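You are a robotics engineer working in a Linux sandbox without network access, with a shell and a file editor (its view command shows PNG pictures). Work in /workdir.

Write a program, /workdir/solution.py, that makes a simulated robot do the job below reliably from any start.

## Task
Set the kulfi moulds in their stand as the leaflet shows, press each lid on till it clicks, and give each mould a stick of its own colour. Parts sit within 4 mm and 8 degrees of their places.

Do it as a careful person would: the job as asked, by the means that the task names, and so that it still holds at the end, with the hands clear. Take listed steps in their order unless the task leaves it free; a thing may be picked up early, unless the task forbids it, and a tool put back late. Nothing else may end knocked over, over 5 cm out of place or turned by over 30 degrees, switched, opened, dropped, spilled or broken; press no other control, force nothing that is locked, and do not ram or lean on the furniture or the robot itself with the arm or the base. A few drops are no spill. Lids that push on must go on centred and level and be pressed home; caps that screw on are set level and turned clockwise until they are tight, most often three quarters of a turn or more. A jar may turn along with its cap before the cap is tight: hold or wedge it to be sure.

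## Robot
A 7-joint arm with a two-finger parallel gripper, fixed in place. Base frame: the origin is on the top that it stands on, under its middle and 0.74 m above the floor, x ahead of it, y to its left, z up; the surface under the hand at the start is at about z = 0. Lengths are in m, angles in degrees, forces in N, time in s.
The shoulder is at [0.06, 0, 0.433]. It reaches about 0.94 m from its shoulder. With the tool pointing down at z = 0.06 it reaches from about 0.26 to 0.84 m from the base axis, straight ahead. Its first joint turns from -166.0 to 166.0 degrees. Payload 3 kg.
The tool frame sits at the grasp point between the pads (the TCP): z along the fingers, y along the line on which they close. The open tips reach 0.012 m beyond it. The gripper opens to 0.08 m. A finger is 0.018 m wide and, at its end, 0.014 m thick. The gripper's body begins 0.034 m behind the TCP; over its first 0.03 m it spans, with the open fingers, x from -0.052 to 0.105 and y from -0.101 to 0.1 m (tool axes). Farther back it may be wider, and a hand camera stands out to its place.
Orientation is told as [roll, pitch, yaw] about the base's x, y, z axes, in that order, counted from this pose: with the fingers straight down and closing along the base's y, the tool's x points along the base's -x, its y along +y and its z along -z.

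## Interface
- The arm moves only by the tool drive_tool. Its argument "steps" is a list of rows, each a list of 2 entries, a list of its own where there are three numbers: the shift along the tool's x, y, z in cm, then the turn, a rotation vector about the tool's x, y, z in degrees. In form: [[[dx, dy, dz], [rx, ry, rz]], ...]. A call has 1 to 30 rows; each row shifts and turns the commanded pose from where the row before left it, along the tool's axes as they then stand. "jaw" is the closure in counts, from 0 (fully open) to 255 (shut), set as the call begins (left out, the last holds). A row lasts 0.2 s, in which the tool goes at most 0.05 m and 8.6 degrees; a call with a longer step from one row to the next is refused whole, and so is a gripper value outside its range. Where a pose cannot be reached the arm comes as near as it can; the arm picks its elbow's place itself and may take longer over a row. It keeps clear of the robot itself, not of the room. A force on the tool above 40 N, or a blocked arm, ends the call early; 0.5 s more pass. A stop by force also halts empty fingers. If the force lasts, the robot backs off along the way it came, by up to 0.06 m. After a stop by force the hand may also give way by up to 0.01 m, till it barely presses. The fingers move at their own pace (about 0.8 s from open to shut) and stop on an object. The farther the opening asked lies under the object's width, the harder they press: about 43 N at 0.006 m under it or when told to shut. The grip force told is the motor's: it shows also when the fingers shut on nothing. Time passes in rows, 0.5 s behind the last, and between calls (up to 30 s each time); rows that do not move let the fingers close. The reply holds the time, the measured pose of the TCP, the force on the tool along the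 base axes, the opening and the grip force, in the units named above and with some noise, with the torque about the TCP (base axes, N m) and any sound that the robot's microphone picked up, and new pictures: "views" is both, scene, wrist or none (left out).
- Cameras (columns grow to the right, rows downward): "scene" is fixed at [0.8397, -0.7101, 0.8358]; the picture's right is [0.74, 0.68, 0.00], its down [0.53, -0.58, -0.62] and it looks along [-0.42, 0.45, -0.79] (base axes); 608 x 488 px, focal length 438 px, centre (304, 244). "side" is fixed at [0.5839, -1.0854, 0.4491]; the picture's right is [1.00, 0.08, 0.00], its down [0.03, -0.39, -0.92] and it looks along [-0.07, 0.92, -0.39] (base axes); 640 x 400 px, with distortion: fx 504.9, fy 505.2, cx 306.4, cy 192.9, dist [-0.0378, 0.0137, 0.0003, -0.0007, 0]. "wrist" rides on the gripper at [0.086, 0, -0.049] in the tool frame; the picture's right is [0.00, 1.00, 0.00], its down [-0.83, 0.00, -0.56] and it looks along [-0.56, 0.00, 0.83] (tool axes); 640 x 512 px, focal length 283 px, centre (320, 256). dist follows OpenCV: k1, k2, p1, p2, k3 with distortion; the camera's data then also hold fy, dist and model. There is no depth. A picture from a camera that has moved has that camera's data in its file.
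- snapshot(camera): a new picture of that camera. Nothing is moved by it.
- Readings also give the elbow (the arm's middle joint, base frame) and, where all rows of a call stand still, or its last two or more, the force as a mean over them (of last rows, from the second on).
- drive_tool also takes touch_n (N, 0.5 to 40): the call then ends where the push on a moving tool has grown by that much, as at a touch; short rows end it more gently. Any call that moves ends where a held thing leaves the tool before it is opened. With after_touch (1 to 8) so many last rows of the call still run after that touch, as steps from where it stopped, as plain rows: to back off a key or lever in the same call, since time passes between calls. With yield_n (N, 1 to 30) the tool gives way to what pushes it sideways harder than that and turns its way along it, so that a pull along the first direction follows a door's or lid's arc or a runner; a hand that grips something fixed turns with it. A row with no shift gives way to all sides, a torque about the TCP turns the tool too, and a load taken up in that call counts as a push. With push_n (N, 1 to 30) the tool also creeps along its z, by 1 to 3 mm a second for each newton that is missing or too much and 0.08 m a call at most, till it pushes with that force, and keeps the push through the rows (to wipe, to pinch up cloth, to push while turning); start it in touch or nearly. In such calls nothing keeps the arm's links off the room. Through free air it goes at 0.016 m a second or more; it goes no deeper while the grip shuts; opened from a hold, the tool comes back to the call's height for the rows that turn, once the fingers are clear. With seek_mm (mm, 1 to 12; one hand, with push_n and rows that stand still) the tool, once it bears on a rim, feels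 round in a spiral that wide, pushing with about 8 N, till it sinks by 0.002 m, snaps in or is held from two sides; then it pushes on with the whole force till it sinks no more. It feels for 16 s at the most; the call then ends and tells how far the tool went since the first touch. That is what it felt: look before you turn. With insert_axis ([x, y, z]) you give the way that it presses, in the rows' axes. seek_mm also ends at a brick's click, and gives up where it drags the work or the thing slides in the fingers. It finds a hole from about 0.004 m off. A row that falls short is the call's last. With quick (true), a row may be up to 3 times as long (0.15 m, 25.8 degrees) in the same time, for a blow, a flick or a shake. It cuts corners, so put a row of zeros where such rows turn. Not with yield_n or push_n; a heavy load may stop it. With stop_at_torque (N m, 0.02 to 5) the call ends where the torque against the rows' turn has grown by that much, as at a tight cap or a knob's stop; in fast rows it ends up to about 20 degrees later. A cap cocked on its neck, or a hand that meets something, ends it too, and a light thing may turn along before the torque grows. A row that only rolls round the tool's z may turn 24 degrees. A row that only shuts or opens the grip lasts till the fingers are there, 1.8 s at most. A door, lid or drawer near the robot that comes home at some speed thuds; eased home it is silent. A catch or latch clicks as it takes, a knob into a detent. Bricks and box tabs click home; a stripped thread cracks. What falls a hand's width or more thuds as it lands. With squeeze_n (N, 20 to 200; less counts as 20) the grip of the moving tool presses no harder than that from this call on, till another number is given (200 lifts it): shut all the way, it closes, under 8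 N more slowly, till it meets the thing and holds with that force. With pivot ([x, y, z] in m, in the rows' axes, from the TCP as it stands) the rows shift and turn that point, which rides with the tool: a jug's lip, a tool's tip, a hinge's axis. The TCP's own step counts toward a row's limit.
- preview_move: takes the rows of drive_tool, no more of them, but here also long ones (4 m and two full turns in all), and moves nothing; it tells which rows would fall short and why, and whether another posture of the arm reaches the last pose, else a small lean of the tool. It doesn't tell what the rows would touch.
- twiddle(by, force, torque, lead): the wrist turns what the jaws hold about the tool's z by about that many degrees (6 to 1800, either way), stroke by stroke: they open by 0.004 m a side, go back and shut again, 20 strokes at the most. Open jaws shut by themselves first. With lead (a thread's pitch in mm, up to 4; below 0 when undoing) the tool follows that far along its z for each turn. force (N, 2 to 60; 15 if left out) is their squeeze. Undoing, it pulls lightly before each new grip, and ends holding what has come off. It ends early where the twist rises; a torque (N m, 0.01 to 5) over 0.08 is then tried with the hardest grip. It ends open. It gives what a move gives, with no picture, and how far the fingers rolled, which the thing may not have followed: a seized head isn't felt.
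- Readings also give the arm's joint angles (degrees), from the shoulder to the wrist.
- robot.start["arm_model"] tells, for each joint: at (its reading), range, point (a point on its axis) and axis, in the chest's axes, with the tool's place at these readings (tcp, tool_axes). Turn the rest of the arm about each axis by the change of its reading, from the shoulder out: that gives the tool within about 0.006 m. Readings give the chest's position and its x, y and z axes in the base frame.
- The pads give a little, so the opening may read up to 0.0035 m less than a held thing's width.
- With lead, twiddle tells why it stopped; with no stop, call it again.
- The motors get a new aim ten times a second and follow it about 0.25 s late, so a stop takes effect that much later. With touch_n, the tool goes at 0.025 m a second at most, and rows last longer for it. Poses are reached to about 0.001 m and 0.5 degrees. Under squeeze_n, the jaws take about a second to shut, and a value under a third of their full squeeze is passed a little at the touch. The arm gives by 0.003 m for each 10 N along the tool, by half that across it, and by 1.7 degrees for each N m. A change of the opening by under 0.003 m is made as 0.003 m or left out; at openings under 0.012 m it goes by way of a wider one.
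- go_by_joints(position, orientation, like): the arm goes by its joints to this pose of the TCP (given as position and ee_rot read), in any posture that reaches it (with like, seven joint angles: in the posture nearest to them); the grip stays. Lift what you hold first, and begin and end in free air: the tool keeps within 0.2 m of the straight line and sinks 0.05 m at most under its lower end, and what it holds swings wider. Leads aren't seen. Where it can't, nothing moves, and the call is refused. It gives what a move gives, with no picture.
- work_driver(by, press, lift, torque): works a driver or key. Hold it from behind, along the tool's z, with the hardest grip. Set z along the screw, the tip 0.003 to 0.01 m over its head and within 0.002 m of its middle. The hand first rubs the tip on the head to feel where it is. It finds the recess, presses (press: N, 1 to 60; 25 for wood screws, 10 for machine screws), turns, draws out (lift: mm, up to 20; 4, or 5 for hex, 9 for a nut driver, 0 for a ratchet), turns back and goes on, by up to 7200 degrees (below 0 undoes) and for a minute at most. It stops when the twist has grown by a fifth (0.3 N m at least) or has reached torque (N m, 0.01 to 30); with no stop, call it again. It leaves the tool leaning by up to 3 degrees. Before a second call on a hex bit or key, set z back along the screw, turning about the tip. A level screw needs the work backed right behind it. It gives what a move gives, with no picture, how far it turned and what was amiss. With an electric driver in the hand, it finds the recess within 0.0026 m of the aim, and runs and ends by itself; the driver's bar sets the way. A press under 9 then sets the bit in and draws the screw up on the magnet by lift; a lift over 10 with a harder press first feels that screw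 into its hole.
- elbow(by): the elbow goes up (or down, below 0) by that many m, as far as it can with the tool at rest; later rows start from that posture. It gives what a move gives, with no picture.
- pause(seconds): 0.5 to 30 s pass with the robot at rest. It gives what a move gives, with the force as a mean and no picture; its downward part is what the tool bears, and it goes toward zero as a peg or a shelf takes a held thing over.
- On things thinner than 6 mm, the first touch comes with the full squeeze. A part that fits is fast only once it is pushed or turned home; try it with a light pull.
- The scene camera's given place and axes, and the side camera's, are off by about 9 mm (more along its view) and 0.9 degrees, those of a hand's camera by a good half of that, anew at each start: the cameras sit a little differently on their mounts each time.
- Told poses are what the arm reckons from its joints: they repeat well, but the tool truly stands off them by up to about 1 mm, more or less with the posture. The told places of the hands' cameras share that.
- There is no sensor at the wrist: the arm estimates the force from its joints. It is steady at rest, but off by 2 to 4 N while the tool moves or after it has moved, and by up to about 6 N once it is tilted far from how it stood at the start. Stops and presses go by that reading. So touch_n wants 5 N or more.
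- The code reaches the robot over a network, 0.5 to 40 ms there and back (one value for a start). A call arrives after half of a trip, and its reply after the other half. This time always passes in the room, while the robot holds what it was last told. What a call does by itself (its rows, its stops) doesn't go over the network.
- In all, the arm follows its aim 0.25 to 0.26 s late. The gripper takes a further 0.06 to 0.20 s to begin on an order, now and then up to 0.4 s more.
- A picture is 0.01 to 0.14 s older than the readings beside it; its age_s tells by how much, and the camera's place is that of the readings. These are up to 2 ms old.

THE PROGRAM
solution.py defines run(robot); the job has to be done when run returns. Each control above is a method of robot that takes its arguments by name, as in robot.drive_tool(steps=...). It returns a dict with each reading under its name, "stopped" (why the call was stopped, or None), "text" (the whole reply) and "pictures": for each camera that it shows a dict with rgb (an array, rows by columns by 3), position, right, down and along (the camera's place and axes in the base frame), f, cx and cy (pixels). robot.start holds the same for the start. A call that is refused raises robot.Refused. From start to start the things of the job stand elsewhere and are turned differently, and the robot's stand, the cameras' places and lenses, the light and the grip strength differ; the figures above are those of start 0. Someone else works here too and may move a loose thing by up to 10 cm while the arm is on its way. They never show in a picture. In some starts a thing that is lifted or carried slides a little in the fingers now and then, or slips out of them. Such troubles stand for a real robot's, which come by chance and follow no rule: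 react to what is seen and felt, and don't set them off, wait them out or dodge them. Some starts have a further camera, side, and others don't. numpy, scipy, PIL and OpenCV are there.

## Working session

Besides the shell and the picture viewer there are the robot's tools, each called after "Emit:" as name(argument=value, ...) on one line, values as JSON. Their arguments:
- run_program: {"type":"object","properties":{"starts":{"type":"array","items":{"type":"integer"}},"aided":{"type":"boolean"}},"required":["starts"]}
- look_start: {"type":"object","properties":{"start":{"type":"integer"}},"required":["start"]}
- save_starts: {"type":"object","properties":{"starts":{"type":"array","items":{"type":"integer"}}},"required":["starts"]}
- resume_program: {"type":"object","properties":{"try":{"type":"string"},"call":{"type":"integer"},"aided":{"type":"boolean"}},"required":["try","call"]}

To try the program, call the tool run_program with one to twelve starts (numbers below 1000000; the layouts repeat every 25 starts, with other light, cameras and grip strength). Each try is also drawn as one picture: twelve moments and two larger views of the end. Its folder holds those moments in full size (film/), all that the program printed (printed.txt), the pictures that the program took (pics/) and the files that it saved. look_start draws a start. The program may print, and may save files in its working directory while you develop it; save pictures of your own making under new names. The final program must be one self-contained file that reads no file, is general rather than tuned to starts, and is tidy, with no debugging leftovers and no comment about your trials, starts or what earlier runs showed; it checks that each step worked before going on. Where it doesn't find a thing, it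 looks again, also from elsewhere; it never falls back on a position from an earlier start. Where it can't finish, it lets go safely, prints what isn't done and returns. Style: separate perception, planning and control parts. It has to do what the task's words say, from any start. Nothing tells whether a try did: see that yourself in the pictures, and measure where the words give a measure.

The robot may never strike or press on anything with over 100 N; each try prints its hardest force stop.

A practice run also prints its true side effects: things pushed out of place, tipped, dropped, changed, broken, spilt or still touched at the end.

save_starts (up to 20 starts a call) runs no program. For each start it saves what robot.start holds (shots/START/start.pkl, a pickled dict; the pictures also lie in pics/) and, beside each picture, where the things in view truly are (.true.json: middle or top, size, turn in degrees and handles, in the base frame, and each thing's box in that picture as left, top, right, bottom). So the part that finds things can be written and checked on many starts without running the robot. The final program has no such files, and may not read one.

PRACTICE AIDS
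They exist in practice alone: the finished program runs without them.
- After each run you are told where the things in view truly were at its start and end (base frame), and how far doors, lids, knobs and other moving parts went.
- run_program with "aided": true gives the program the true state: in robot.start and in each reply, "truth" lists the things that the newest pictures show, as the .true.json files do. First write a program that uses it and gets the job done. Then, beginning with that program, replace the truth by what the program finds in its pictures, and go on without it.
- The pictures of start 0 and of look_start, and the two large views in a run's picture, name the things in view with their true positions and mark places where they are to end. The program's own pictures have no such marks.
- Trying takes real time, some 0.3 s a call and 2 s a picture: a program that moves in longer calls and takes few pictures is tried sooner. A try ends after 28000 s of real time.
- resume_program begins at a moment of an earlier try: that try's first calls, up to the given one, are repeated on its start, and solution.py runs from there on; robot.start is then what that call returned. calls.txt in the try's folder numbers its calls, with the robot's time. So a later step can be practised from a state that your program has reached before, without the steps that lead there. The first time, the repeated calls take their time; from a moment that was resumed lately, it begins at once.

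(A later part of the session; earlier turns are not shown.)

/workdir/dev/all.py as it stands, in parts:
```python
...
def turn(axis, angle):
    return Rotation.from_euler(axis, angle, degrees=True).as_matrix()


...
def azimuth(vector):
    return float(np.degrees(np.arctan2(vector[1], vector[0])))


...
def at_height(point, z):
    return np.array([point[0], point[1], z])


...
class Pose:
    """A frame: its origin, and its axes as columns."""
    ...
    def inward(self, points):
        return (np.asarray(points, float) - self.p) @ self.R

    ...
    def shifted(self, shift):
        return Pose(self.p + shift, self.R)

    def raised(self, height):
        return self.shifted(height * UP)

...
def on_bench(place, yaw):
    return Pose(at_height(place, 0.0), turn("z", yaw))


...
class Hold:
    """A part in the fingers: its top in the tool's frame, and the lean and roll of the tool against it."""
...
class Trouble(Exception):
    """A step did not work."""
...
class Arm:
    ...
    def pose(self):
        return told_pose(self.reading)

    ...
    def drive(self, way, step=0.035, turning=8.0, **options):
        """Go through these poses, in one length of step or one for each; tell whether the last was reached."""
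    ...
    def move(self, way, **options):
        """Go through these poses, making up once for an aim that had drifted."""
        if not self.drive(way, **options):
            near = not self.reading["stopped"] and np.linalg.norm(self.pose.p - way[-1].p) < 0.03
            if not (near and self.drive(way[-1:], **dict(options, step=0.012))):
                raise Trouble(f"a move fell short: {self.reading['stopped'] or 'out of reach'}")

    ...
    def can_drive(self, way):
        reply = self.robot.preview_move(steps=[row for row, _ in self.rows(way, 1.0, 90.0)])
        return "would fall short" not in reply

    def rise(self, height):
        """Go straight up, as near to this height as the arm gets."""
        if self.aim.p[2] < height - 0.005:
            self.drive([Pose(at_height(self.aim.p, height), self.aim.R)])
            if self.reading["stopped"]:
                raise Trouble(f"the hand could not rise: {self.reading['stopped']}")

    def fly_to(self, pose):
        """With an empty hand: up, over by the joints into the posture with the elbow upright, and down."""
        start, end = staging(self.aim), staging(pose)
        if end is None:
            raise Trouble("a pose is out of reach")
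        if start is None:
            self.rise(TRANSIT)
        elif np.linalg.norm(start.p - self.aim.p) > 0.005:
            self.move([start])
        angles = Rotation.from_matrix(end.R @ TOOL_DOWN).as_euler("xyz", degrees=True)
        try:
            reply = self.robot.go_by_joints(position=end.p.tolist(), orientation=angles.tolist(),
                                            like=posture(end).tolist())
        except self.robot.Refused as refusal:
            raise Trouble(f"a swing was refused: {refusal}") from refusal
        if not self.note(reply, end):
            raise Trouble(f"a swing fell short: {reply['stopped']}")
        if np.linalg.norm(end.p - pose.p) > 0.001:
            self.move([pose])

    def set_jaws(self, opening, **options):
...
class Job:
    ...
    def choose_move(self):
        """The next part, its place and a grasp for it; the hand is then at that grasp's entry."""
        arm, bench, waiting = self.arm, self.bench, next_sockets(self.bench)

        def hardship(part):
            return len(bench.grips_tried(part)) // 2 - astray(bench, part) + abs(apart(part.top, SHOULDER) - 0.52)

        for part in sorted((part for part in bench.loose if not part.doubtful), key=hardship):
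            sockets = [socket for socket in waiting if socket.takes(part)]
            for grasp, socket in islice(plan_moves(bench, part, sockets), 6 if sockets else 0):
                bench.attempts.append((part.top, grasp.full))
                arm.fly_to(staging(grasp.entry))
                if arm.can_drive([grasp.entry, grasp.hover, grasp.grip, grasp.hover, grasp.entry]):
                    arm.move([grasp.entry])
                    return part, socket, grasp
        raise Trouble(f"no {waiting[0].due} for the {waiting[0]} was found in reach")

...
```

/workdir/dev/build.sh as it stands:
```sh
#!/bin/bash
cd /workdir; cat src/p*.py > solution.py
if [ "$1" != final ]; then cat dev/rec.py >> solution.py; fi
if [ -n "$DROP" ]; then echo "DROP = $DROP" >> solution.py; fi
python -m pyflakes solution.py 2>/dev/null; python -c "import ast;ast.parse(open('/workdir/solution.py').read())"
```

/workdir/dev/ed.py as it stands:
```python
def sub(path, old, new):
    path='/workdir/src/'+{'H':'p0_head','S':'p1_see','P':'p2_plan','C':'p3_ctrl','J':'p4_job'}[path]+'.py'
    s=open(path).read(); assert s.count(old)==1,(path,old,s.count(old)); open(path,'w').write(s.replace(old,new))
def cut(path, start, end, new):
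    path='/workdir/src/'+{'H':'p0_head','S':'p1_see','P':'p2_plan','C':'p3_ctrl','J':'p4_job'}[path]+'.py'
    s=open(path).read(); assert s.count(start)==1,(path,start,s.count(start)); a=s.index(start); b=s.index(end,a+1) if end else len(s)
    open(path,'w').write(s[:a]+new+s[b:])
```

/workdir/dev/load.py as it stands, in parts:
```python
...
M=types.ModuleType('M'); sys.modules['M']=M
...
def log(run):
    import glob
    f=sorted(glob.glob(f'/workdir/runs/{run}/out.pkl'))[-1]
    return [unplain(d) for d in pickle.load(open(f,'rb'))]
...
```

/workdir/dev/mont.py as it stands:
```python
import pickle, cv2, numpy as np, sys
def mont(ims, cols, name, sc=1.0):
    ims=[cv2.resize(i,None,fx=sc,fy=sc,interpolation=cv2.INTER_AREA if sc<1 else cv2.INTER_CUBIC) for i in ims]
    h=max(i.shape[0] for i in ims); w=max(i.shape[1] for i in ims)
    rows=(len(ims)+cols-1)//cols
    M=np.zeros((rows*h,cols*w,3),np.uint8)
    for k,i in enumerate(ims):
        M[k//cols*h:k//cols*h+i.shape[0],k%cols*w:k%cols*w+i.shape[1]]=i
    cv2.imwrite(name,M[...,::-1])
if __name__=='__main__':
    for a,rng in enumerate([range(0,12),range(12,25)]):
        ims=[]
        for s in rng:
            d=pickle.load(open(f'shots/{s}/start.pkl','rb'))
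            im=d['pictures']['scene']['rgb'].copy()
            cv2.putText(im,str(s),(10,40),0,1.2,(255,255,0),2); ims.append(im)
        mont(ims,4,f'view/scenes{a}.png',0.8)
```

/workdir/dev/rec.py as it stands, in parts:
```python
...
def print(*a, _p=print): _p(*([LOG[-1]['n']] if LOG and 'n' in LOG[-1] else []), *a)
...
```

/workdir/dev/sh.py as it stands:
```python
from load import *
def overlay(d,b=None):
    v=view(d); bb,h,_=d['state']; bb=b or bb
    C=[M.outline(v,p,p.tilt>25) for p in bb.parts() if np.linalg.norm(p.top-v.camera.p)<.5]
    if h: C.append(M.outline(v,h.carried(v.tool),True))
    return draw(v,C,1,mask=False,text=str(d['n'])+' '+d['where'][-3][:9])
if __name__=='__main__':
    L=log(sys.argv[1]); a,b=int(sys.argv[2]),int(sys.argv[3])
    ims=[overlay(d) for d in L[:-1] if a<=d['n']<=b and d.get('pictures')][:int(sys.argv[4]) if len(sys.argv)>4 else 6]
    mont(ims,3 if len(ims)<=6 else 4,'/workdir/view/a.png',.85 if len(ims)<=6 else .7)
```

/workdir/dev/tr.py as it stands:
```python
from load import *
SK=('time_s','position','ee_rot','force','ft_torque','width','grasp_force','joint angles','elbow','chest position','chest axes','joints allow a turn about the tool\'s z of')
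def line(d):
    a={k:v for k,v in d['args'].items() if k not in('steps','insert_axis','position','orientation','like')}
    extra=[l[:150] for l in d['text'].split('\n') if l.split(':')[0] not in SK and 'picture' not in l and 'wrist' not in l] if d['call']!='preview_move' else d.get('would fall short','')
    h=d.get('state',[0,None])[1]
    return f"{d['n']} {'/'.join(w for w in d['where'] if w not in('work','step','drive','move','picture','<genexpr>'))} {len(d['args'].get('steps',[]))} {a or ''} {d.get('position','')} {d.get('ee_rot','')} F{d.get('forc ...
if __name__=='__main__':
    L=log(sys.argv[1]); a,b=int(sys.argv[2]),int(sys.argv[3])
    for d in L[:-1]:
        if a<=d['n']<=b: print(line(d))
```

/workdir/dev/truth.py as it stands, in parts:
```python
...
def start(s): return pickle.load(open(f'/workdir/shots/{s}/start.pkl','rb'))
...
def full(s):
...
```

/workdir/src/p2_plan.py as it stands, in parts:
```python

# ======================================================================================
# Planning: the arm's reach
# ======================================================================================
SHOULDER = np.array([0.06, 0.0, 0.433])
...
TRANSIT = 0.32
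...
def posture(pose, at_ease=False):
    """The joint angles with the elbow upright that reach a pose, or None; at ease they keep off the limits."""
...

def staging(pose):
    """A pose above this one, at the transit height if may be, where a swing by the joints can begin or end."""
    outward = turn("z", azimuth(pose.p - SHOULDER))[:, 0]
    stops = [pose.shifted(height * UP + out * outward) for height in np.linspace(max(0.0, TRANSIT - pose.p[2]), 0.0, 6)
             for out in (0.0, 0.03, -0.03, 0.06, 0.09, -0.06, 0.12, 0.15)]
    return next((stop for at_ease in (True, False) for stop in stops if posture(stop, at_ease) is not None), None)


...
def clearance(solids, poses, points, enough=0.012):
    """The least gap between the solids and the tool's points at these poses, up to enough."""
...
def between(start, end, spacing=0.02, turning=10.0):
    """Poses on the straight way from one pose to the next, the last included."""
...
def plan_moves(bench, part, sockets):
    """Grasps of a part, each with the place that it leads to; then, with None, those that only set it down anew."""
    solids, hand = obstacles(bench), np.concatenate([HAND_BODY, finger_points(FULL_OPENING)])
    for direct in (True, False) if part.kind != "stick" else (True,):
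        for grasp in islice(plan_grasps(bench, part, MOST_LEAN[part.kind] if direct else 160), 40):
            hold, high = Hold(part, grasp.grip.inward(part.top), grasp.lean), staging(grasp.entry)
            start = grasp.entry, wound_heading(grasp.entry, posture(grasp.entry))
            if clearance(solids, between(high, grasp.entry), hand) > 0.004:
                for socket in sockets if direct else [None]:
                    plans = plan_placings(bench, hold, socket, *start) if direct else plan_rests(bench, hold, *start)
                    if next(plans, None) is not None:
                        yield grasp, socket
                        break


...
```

```bash
cd /workdir/dev && python - <<'E'
from ed import *
cut('P','def staging(pose):','# ======================================================================================\n# Planning: keeping clear','''def way_up(pose, height):
    """Poses from this one up toward a height, swerving outward or inward only as far as the arm needs."""
    way, outward = [pose], turn("z", azimuth(pose.p - SHOULDER))[:, 0]
    while way[-1].p[2] < height - 0.005:
        above = way[-1].raised(min(0.03, height - way[-1].p[2]))
        steps = (above.shifted(out * outward) for out in (0.0, 0.01, -0.01, 0.02, -0.02, 0.035, -0.035, 0.055))
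        way.append(next((step for step in steps if posture(step, True) is not None), None))
        if way[-1] is None:
            return way[:-1]
    return way


''')
sub('P','''            hold, high = Hold(part, grasp.grip.inward(part.top), grasp.lean), staging(grasp.entry)
''','''            hold = Hold(part, grasp.grip.inward(part.top), grasp.lean)
''')
sub('P',"if clearance(solids, between(high, grasp.entry), hand) > 0.004:","if clearance(solids, way_up(grasp.entry, TRANSIT), hand) > 0.004:")
cut('C','    def rise(self','''        angles = Rotation''','''    def rise(self, height):
        """Go up, as near to this height as the arm gets."""
        if self.aim.p[2] < height - 0.005:
            self.drive(way_up(self.aim, height)[1:] or [Pose(at_height(self.aim.p, height), self.aim.R)], step=0.045)
            if self.reading["stopped"]:
                raise Trouble(f"the hand could not rise: {self.reading['stopped']}")

    def fly_to(self, pose):
        """With an empty hand: up, over by the joints into the posture with the elbow upright, and down."""
        end, *down = way_up(pose, TRANSIT)[::-1]
        if posture(end) is None:
            raise Trouble("a pose is out of reach")
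        self.rise(TRANSIT)
''')
sub('C','''        if np.linalg.norm(end.p - pose.p) > 0.001:
            self.move([pose])
''','''        if down:
            self.move(down, step=0.045)
''')
sub('J','''                arm.fly_to(staging(grasp.entry))
                if arm.can_drive([grasp.entry, grasp.hover, grasp.grip, grasp.hover, grasp.entry]):
                    arm.move([grasp.entry])
''','''                down = way_up(grasp.entry, TRANSIT)[::-1]
                arm.fly_to(down[0])
                if arm.can_drive(down + [grasp.hover, grasp.grip, grasp.hover, grasp.entry]):
                    arm.move(down[1:], step=0.045)
''')
E
grep -n "staging" ../src/*.py; cd .. && DROP='{"mould":.45,"lid":.45,"stick":.45}' dev/build.sh; python dev/tr.py 017_start200 195 235 | cut -c1-230
```

```text
195 place/seat_lid/press/press 8 {'push_n': 28} [0.4458, -0.2106, 0.0834] [0.2, -0.1, 11.3] F[-1.8, 3.9, 28.2] w0.0483 ['mean force: [-1.44, 3.35, 22.29]', 'heard: snap'] H[0.2 0.1 1.4]/-0.0
196 place/let_go/set_jaws 1 {'jaw': 77} [0.4456, -0.2105, 0.0834] [0.2, -0.1, 11.2] F[-1.3, 0.3, 1.2] w0.0563 ['mean force: [-0.92, 0.56, 1.83]'] H[0.2 0.1 1.4]/-0.0
197 place/let_go 3  [0.443, -0.2094, 0.123] [0.2, -0.1, 11.2] F[-0.2, -0.9, 0.0] w0.0563 
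198 place/let_go 1  [0.4455, -0.211, 0.133] [0.2, -0.1, 11.2] F[-0.3, 0.5, 1.1] w0.0563 
199 place/look 1 {'views': 'wrist'} [0.4457, -0.2111, 0.1332] [0.2, -0.1, 11.2] F[-0.2, 0.5, 0.9] w0.0563 ['mean force: [-0.23, 0.44, 0.95]']
200 choose_move/fly_to 6  [0.4465, -0.2099, 0.32] [0.2, -0.1, 11.3] F[-1.2, 0.7, 0.1] w0.0563 
201 <module>/choose_move/fly_to 0  [0.3431, -0.1703, 0.32] [-0.1, 0.1, -1.0] F[-0.6, -0.4, 0.2] w0.0563 
202 <module>/choose_move/can_drive 5    F w 
203 choose_move 5  [0.3426, -0.1709, 0.1599] [0.0, 0.2, -0.9] F[-1.5, -0.2, 2.1] w0.0563 
204 <module>/pick/set_jaws 1 {'jaw': 77} [0.3424, -0.1708, 0.1602] [-0.1, 0.2, -0.9] F[-1.2, -0.2, 2.0] w0.0563 ['mean force: [-1.24, -0.25, 2.07]']
205 pick/look 1 {'views': 'wrist'} [0.3425, -0.1708, 0.1602] [-0.1, 0.2, -0.9] F[-1.2, -0.2, 2.1] w0.0563 ['mean force: [-1.23, -0.26, 2.05]']
206 pick 5 {'touch_n': 8} [0.343, -0.1697, 0.0521] [0.0, 0.2, -0.9] F[0.6, -1.2, 0.9] w0.0563 
207 pick/look 1 {'views': 'wrist'} [0.343, -0.1696, 0.0522] [-0.1, 0.2, -0.9] F[0.6, -1.1, 0.8] w0.0563 ['mean force: [0.62, -1.19, 0.84]']
208 pick 1 {'touch_n': 8} [0.343, -0.1696, 0.0522] [-0.1, 0.2, -0.9] F[0.6, -1.2, 0.9] w0.0563 
209 pick/close_on/descend 9 {'touch_n': 6} [0.3425, -0.1695, 0.027] [0.0, 0.2, -0.9] F[0.3, 1.2, 0.9] w0.0563 
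210 pick/close_on/set_jaws 1 {'jaw': 255, 'squeeze_n': 30} [0.3426, -0.1694, 0.027] [0.0, 0.2, -0.9] F[0.3, 1.1, 1.0] w0.0478 ['mean force: [0.28, 1.13, 0.88]']
211 pick/deepen_grip/can_drive 1    F w 
212 pick/deepen_grip 3  [0.352, -0.1535, 0.027] [-0.1, 0.2, -0.9] F[-1.1, -0.3, 1.5] w0.0478 
213 pick/deepen_grip/set_jaws 1 {'jaw': 77} [0.352, -0.1535, 0.0269] [-0.1, 0.2, -0.9] F[-1.1, -0.4, 1.5] w0.0558 ['mean force: [-1.13, -0.31, 1.54]']
214 pick/deepen_grip/close_on/descend 4 {'touch_n': 6} [0.3515, -0.1534, 0.0217] [-0.1, 0.2, -0.9] F[-0.9, 0.2, 1.1] w0.0558 
215 pick/deepen_grip/close_on/set_jaws 1 {'jaw': 255, 'squeeze_n': 30} [0.3514, -0.1534, 0.0216] [-0.1, 0.2, -0.9] F[-0.7, 0.1, 1.3] w0.0479 ['mean force: [-0.83, 0.22, 1.2]']
216 pick 3  [0.3512, -0.1534, 0.0522] [0.0, 0.2, -0.9] F[1.0, -1.7, 0.0] w0.0479  H[-0.2 -0.   1.6]/0.0
217 pick 4  [0.3416, -0.1687, 0.1595] [0.0, 0.2, -0.9] F[-0.2, -0.7, -0.3] w0.0479  H[-0.2 -0.   1.6]/0.0
218 place/carry_over/can_drive 2    F w  H[-0.2 -0.   1.6]/0.0
219 place/carry_over 5  [0.4951, -0.2551, 0.1601] [0.2, 0.0, -0.4] F[-0.7, 0.4, 1.7] w0.0479  H[-0.2 -0.   1.6]/0.0
220 place/take_aim/look 1 {'views': 'wrist'} [0.4944, -0.2547, 0.1596] [0.2, 0.0, -0.4] F[-0.7, 0.4, 1.1] w0.0479 ['mean force: [-0.77, 0.35, 1.11]'] H[-0.2 -0.   1.6]/0.0
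221 place 3 {'touch_n': 8} [0.4952, -0.2544, 0.1235] [0.2, 0.0, -0.4] F[-0.6, 0.3, 1.0] w0.0479  H[-0.2  0.2  1.6]/-0.2
222 place/take_aim/look 1 {'views': 'wrist'} [0.4952, -0.2544, 0.1238] [0.2, 0.0, -0.4] F[-0.6, 0.3, 1.0] w0.0479 ['mean force: [-0.61, 0.26, 0.98]'] H[-0.2  0.2  1.6]/-0.2
223 place 1  [0.4952, -0.2544, 0.1237] [0.2, 0.0, -0.4] F[-0.6, 0.3, 1.0] w0.0479  H[-0.2  0.2  1.7]/-0.3
224 place/seat_lid/lower/descend 14 {'touch_n': 6} [0.4955, -0.2546, 0.0891] [0.2, 0.0, -0.4] F[-1.1, 0.0, 0.5] w0.0479 ["stopped in row 12: the force on the tool changed by as much as was asked; the commanded pose now lies on the
225 place/seat_lid/press/press 8 {'push_n': 28} [0.4975, -0.2548, 0.0865] [0.0, -0.1, -0.4] F[-6.3, 5.4, 28.2] w0.0479 ['mean force: [-5.26, 4.19, 23.32]', 'heard: snap'] H[-0.2  0.2  1.7]/-0.3
226 place/let_go/set_jaws 1 {'jaw': 77} [0.4975, -0.2547, 0.0863] [0.0, -0.1, -0.4] F[-0.1, 0.0, 0.0] w0.0559 ['mean force: [-0.52, 0.25, 0.39]'] H[-0.2  0.2  1.7]/-0.3
227 place/let_go 3  [0.4949, -0.2546, 0.1248] [0.0, 0.4, -0.3] F[-0.5, -1.8, 1.3] w0.0559 
228 place/let_go 1  [0.4981, -0.2542, 0.136] [0.0, -0.1, -0.4] F[-1.0, 0.0, -0.7] w0.0559 
229 place/look 1 {'views': 'wrist'} [0.4978, -0.2544, 0.1364] [0.0, -0.1, -0.4] F[-0.6, -0.3, -0.1] w0.0559 ['mean force: [-0.61, -0.29, -0.07]']
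230 choose_move/fly_to 6  [0.4971, -0.255, 0.3193] [0.1, -0.1, -0.4] F[2.2, 2.4, 0.0] w0.0559 
231 <module>/choose_move/fly_to 0  [0.6353, -0.4899, 0.3197] [0.3, 0.0, 29.7] F[-0.5, 1.2, 0.1] w0.0559 
232 <module>/choose_move/can_drive 5    F w 
233 choose_move 5  [0.6359, -0.4898, 0.1596] [0.3, 0.0, 29.6] F[-2.1, 0.8, 0.7] w0.0559 
234 <module>/pick/set_jaws 1 {'jaw': 77} [0.6358, -0.4898, 0.1598] [0.3, 0.0, 29.6] F[-2.0, 0.7, 1.0] w0.0559 ['mean force: [-1.98, 0.71, 0.99]']
235 pick/look 1 {'views': 'wrist'} [0.6358, -0.4898, 0.1598] [0.3, 0.0, 29.6] F[-2.0, 0.7, 1.0] w0.0559 ['mean force: [-1.97, 0.72, 0.99]']
```

Emit:
run_program(starts=[201,209])

```text
start 201: the program ran to its end; ended at 409 s after 240 calls; force stops 0; side effects: none; picture: runs/018_start201/film.png
truly, at the start (base frame, m): kulfi stand middle [0.506, 0.234, 0.024], turned -136.0 degrees; yellow kulfi mould middle [0.71, 0.387, 0.046], turned -139.0 degrees; yellow kulfi stick middle [0.692, 0.289, 0.06], turned -139.0 degrees; green kulfi mould middle [0.651, 0.336, 0.046], turned -139.0 degrees; green kulfi stick middle [0.81, 0.391, 0.06], turned -139.0 degrees; pink kulfi mould middle [0.769, 0.438, 0.046], turned -139.0 degrees; pink kulfi stick middle [0.75, 0.341, 0.06], turned -139.0 degrees; pink kulfi mould middle [0.357, 0.028, 0.046], turned -137.0 degrees; pink kulfi stick middle [0.342, -0.07, 0.06], turned -137.0 degrees; green kulfi mould middle [0.3, -0.026, 0.046], turned -137.0 degrees; green kulfi stick middle [0.456, 0.036, 0.06], turned -137.0 degrees; yellow kulfi mould middle [0.414, 0.081, 0.046], turned -137.0 degrees; yellow kulfi stick middle [0.399, -0.018, 0.06], turned -137.0 degrees; mould lid middle [0.723, 0.491, 0.016], turned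 -139.0 degrees; mould lid middle [0.664, 0.44, 0.016], turned -139.0 degrees; mould lid middle [0.605, 0.389, 0.016], turned -139.0 degrees
truly, at the end (base frame, m): kulfi stand middle [0.506, 0.234, 0.024], turned -136.0 degrees; yellow kulfi mould middle [0.434, 0.212, 0.046], turned -140.0 degrees; yellow kulfi stick middle [0.692, 0.289, 0.06], turned -139.0 degrees; green kulfi mould middle [0.645, 0.34, 0.034], turned 168.0 degrees; green kulfi stick middle [0.81, 0.391, 0.06], turned -139.0 degrees; pink kulfi mould middle [0.531, 0.305, 0.046], turned -162.0 degrees; pink kulfi stick middle [0.75, 0.341, 0.06], turned -139.0 degrees; pink kulfi mould middle [0.48, 0.162, 0.046], turned -141.0 degrees; pink kulfi stick middle [0.342, -0.07, 0.06], turned -137.0 degrees; green kulfi mould middle [0.53, 0.21, 0.046], turned -127.0 degrees; green kulfi stick middle [0.456, 0.036, 0.06], turned -137.0 degrees; yellow kulfi mould middle [0.579, 0.257, 0.046], turned -133.0 degrees; yellow kulfi stick middle [0.399, -0.018, 0.06], turned -137.0 degrees; mould lid middle [0.723, 0.491, 0.016], turned -139.0 degrees; mould lid middle [0.664, 0.44, 0.016], turned -139.0 degrees; mould lid middle [0.605, 0.389, 0.016], turned -139.0 degrees
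68 drop 69 green mould [0.53 0.21 0.2 ]
69 Looking again: a move fell short: INJECTED drop
191 Looking again: no mould for the front middle place was found in reach
197 Looking again: no mould for the front middle place was found in reach
202 Looking again: no mould for the front middle place was found in reach
207 Looking again: no mould for the front middle place was found in reach
212 Looking again: no mould for the front middle place was found in reach
217 Looking again: no mould for the front middle place was found in reach
222 Looking again: no mould for the front middle place was found in reach
227 Looking again: no mould for the front middle place was found in reach
232 Looking again: no mould for the front middle place was found in reach
237 Looking again: no mould for the front middle place was found in reach
238 Not done: no mould in the front middle place; no lid in the back left place; no lid in the back middle place; no lid in the back right place; no lid in the front left place; no lid in the front middle place; no lid in the front right place; no stick in the back left place; no stick in the back middle place; no stick in the back right place; no stick in the front left place; no stick in the front middle place; no stick in the front right place
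cpu 71

start 209: the program ran to its end; ended at 1825 s after 1022 calls; force stops 0; side effects: none; picture: runs/018_start209/film.png
truly, at the start (base frame, m): kulfi stand middle [0.539, 0.184, 0.024], turned 0.0 degrees; yellow kulfi mould middle [0.294, 0.206, 0.046], turned 0.0 degrees; yellow kulfi stick middle [0.372, 0.267, 0.06], turned 0.0 degrees; green kulfi mould middle [0.372, 0.205, 0.046], turned 0.0 degrees; green kulfi stick middle [0.216, 0.268, 0.06], turned 0.0 degrees; pink kulfi mould middle [0.216, 0.206, 0.046], turned 0.0 degrees; pink kulfi stick middle [0.294, 0.267, 0.06], turned 0.0 degrees; pink kulfi mould middle [0.801, 0.203, 0.046], turned 1.0 degrees; pink kulfi stick middle [0.878, 0.266, 0.06], turned 1.0 degrees; green kulfi mould middle [0.879, 0.205, 0.046], turned 1.0 degrees; green kulfi stick middle [0.722, 0.264, 0.06], turned 1.0 degrees; yellow kulfi mould middle [0.723, 0.202, 0.046], turned 1.0 degrees; yellow kulfi stick middle [0.8, 0.266, 0.06], turned 1.0 degrees; mould lid middle [0.215, 0.136, 0.016], turned 0.0 degrees; mould lid middle [0.293, 0.136, 0.016], turned 0.0 degrees; mould lid middle [0.371, 0.135, 0.016], turned 0.0 degrees
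truly, at the end (base frame, m): kulfi stand middle [0.539, 0.185, 0.024], turned 0.0 degrees; yellow kulfi mould middle [0.608, 0.151, 0.046], turned 4.0 degrees; yellow kulfi stick middle [0.471, 0.218, 0.082], turned 3.0 degrees; green kulfi mould middle [0.54, 0.218, 0.046], turned 0.0 degrees; green kulfi stick middle [0.539, 0.15, 0.082], turned 0.0 degrees; pink kulfi mould middle [0.47, 0.151, 0.046], turned 160.0 degrees; pink kulfi stick middle [0.607, 0.219, 0.082], turned 1.0 degrees; pink kulfi mould middle [0.607, 0.219, 0.046], turned -23.0 degrees; pink kulfi stick middle [0.47, 0.151, 0.082], turned 108.0 degrees; green kulfi mould middle [0.539, 0.151, 0.046], turned 116.0 degrees; green kulfi stick middle [0.54, 0.218, 0.082], turned 2.0 degrees; yellow kulfi mould middle [0.471, 0.219, 0.046], turned 2.0 degrees; yellow kulfi stick middle [0.608, 0.152, 0.082], turned 1.0 degrees; mould lid middle [0.608, 0.151, 0.082], turned 8.0 degrees; mould lid middle [0.47, 0.151, 0.082], turned -2.0 degrees; mould lid middle [0.54, 0.218, 0.082], turned -19.0 degrees
137 drop 138 pink mould [0.48 0.16 0.2 ]
138 Looking again: a move fell short: INJECTED drop
204 Looking again: a move fell short: stopped in row 3: the held thing left the tool; the commanded pose is now the measured one
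329 drop 330 white lid [0.8  0.13 0.16]
330 Looking again: a move fell short: INJECTED drop
397 drop 398 white lid [0.36 0.18 0.16]
398 Looking again: a move fell short: INJECTED drop
470 drop 471 white lid [0.88 0.14 0.16]
471 Looking again: a move fell short: INJECTED drop
538 drop 539 white lid [0.27 0.19 0.16]
539 Looking again: a move fell short: INJECTED drop
610 drop 611 yellow stick [0.38 0.27 0.15]
611 Looking again: a move fell short: INJECTED drop
676 drop 677 pink stick [0.3  0.26 0.15]
677 Looking again: a move fell short: INJECTED drop
767 Looking again: a move fell short: stopped in row 4: the held thing left the tool; the commanded pose is now the measured one
808 drop 809 green stick [0.22 0.26 0.15]
809 Looking again: a move fell short: INJECTED drop
874 drop 875 yellow stick [0.8  0.27 0.15]
875 Looking again: a move fell short: INJECTED drop
940 drop 941 pink stick [0.88 0.27 0.15]
941 Looking again: a move fell short: INJECTED drop
1002 Done.
cpu 221
```

```bash
cd /workdir/dev && python - <<'E'
from load import *
L=log('018_start201'); b=L[-1]['state'][0]
for p in b.loose: print(p,p.middle,round(p.tilt),round(M.azimuth(p.axes[:,2])),p.doubtful)
print(b.stand.p,b.stand.yaw,b.leaflet.p,[ (d['n'],d['where'][-4:-2]) for d in L[68:125] if d.get('pictures')])
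E
python sh.py 018_start201 69 110 6
```

```text
white lid [0.6063 0.3886 0.014 ] 0 0 False
white lid [0.7241 0.4916 0.014 ] 0 0 False
white lid [0.665  0.4401 0.014 ] 0 0 False
pink stick [0.7521 0.3402 0.06  ] 0 0 False
yellow stick [0.6928 0.2887 0.06  ] 0 0 False
green stick [0.812  0.3908 0.06  ] 0 0 False
white lid [0.2528 0.0247 0.014 ] 0 0 False
white lid [0.3092 0.0785 0.014 ] 0 0 False
white lid [0.3657 0.1322 0.014 ] 0 0 False
yellow stick [ 0.4007 -0.018   0.06  ] 0 0 False
pink stick [ 0.3426 -0.07    0.06  ] 0 0 False
green stick [0.4573 0.0357 0.06  ] 0 0 False
green mould [0.6463 0.3392 0.035 ] 85 58 False
[0.5068 0.2338 0.    ] -135.81152211204628 [0.656  0.0719 0.    ] [(75, ['inspect_stand', 'look_at']), (79, ['search_lacking', 'look_round']), (83, ['search_lacking', 'look_round']), (87, ['search_lacking', 'look_round']), (91, ['examine', 'look_round']), (95, ['examine', 'look_round']), (99, ['examine', 'look_round']), (105, ['step', 'pick']), (107, ['step', 'pick']), (115, ['place', 'take_aim']), (117, ['place', 'take_aim']), (122, ['step', 'place'])]
```

View /workdir/view/a.png

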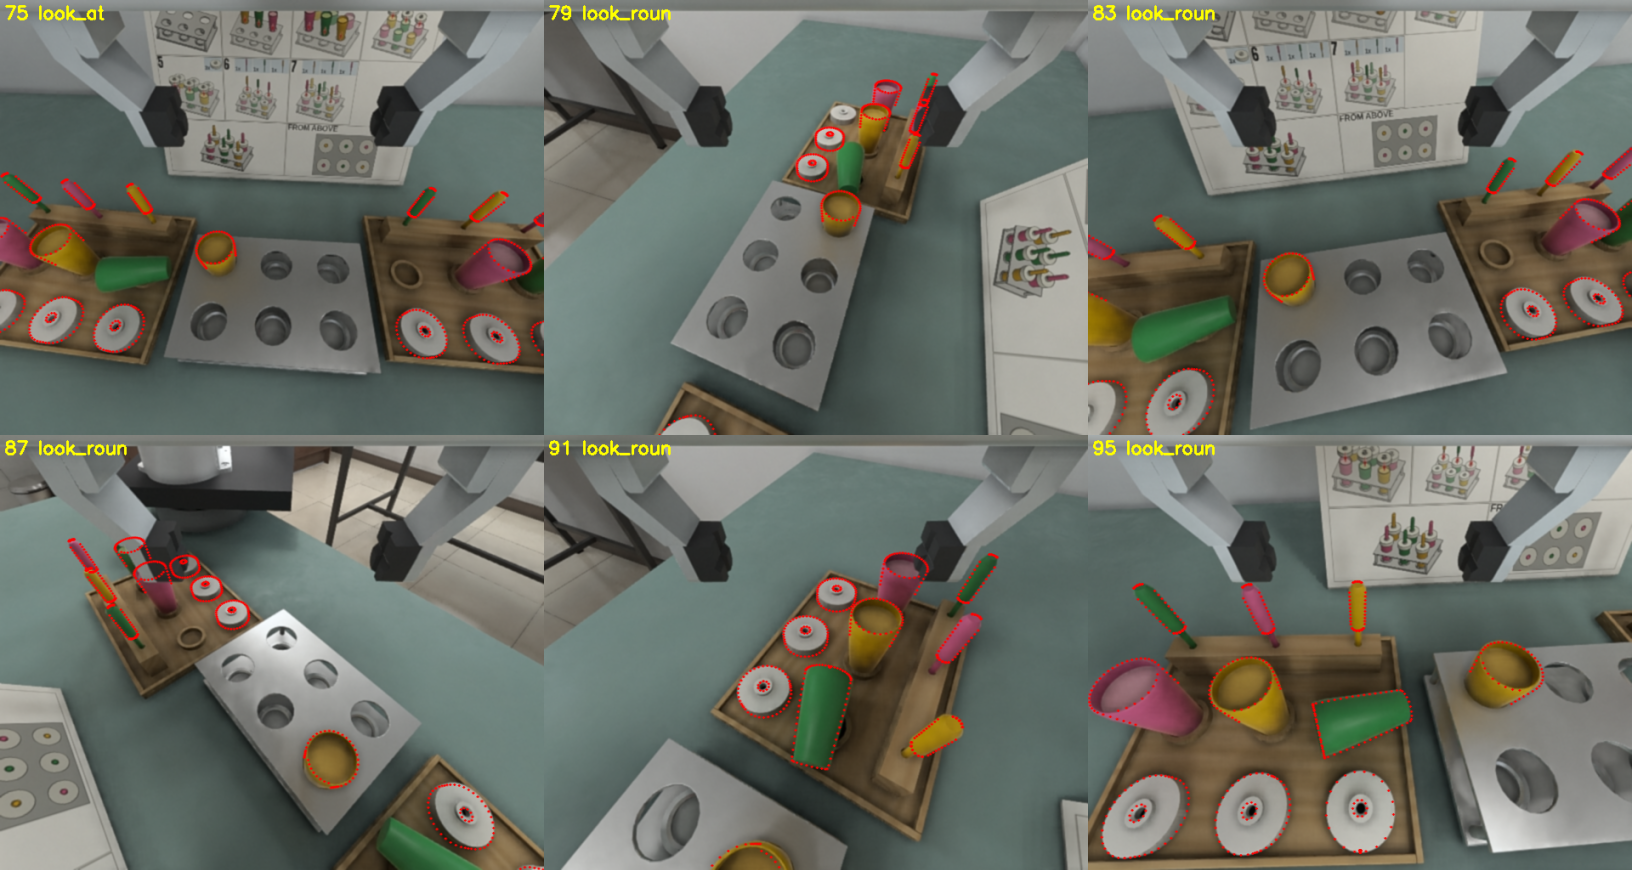

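```bash
cd /workdir/dev && python - <<'E'
from load import *
from truth import start,full
ims=[]
for s in range(25):
    d=start(s); p=d['pictures']['scene']; st=M.on_bench(*full(s)['stand'])
    cam=M.Pose(np.array(p['position']),np.array([p['right'],p['down'],p['along']]).T); im=np.ascontiguousarray(p['rgb'])
    for y in (-.16,-.22):
        for x in np.arange(-.3,.31,.05):
            l=cam.inward(st.outward([x,y,0])); cv2.circle(im,(int(l[0]/l[2]*p['f']+p['cx']),int(l[1]/l[2]*p['f']+p['cy'])),4,(255,0,0),-1)
    ims.append(im)
mont(ims,5,'/workdir/view/a.png',.5)
E
```

```text
(no output)
```

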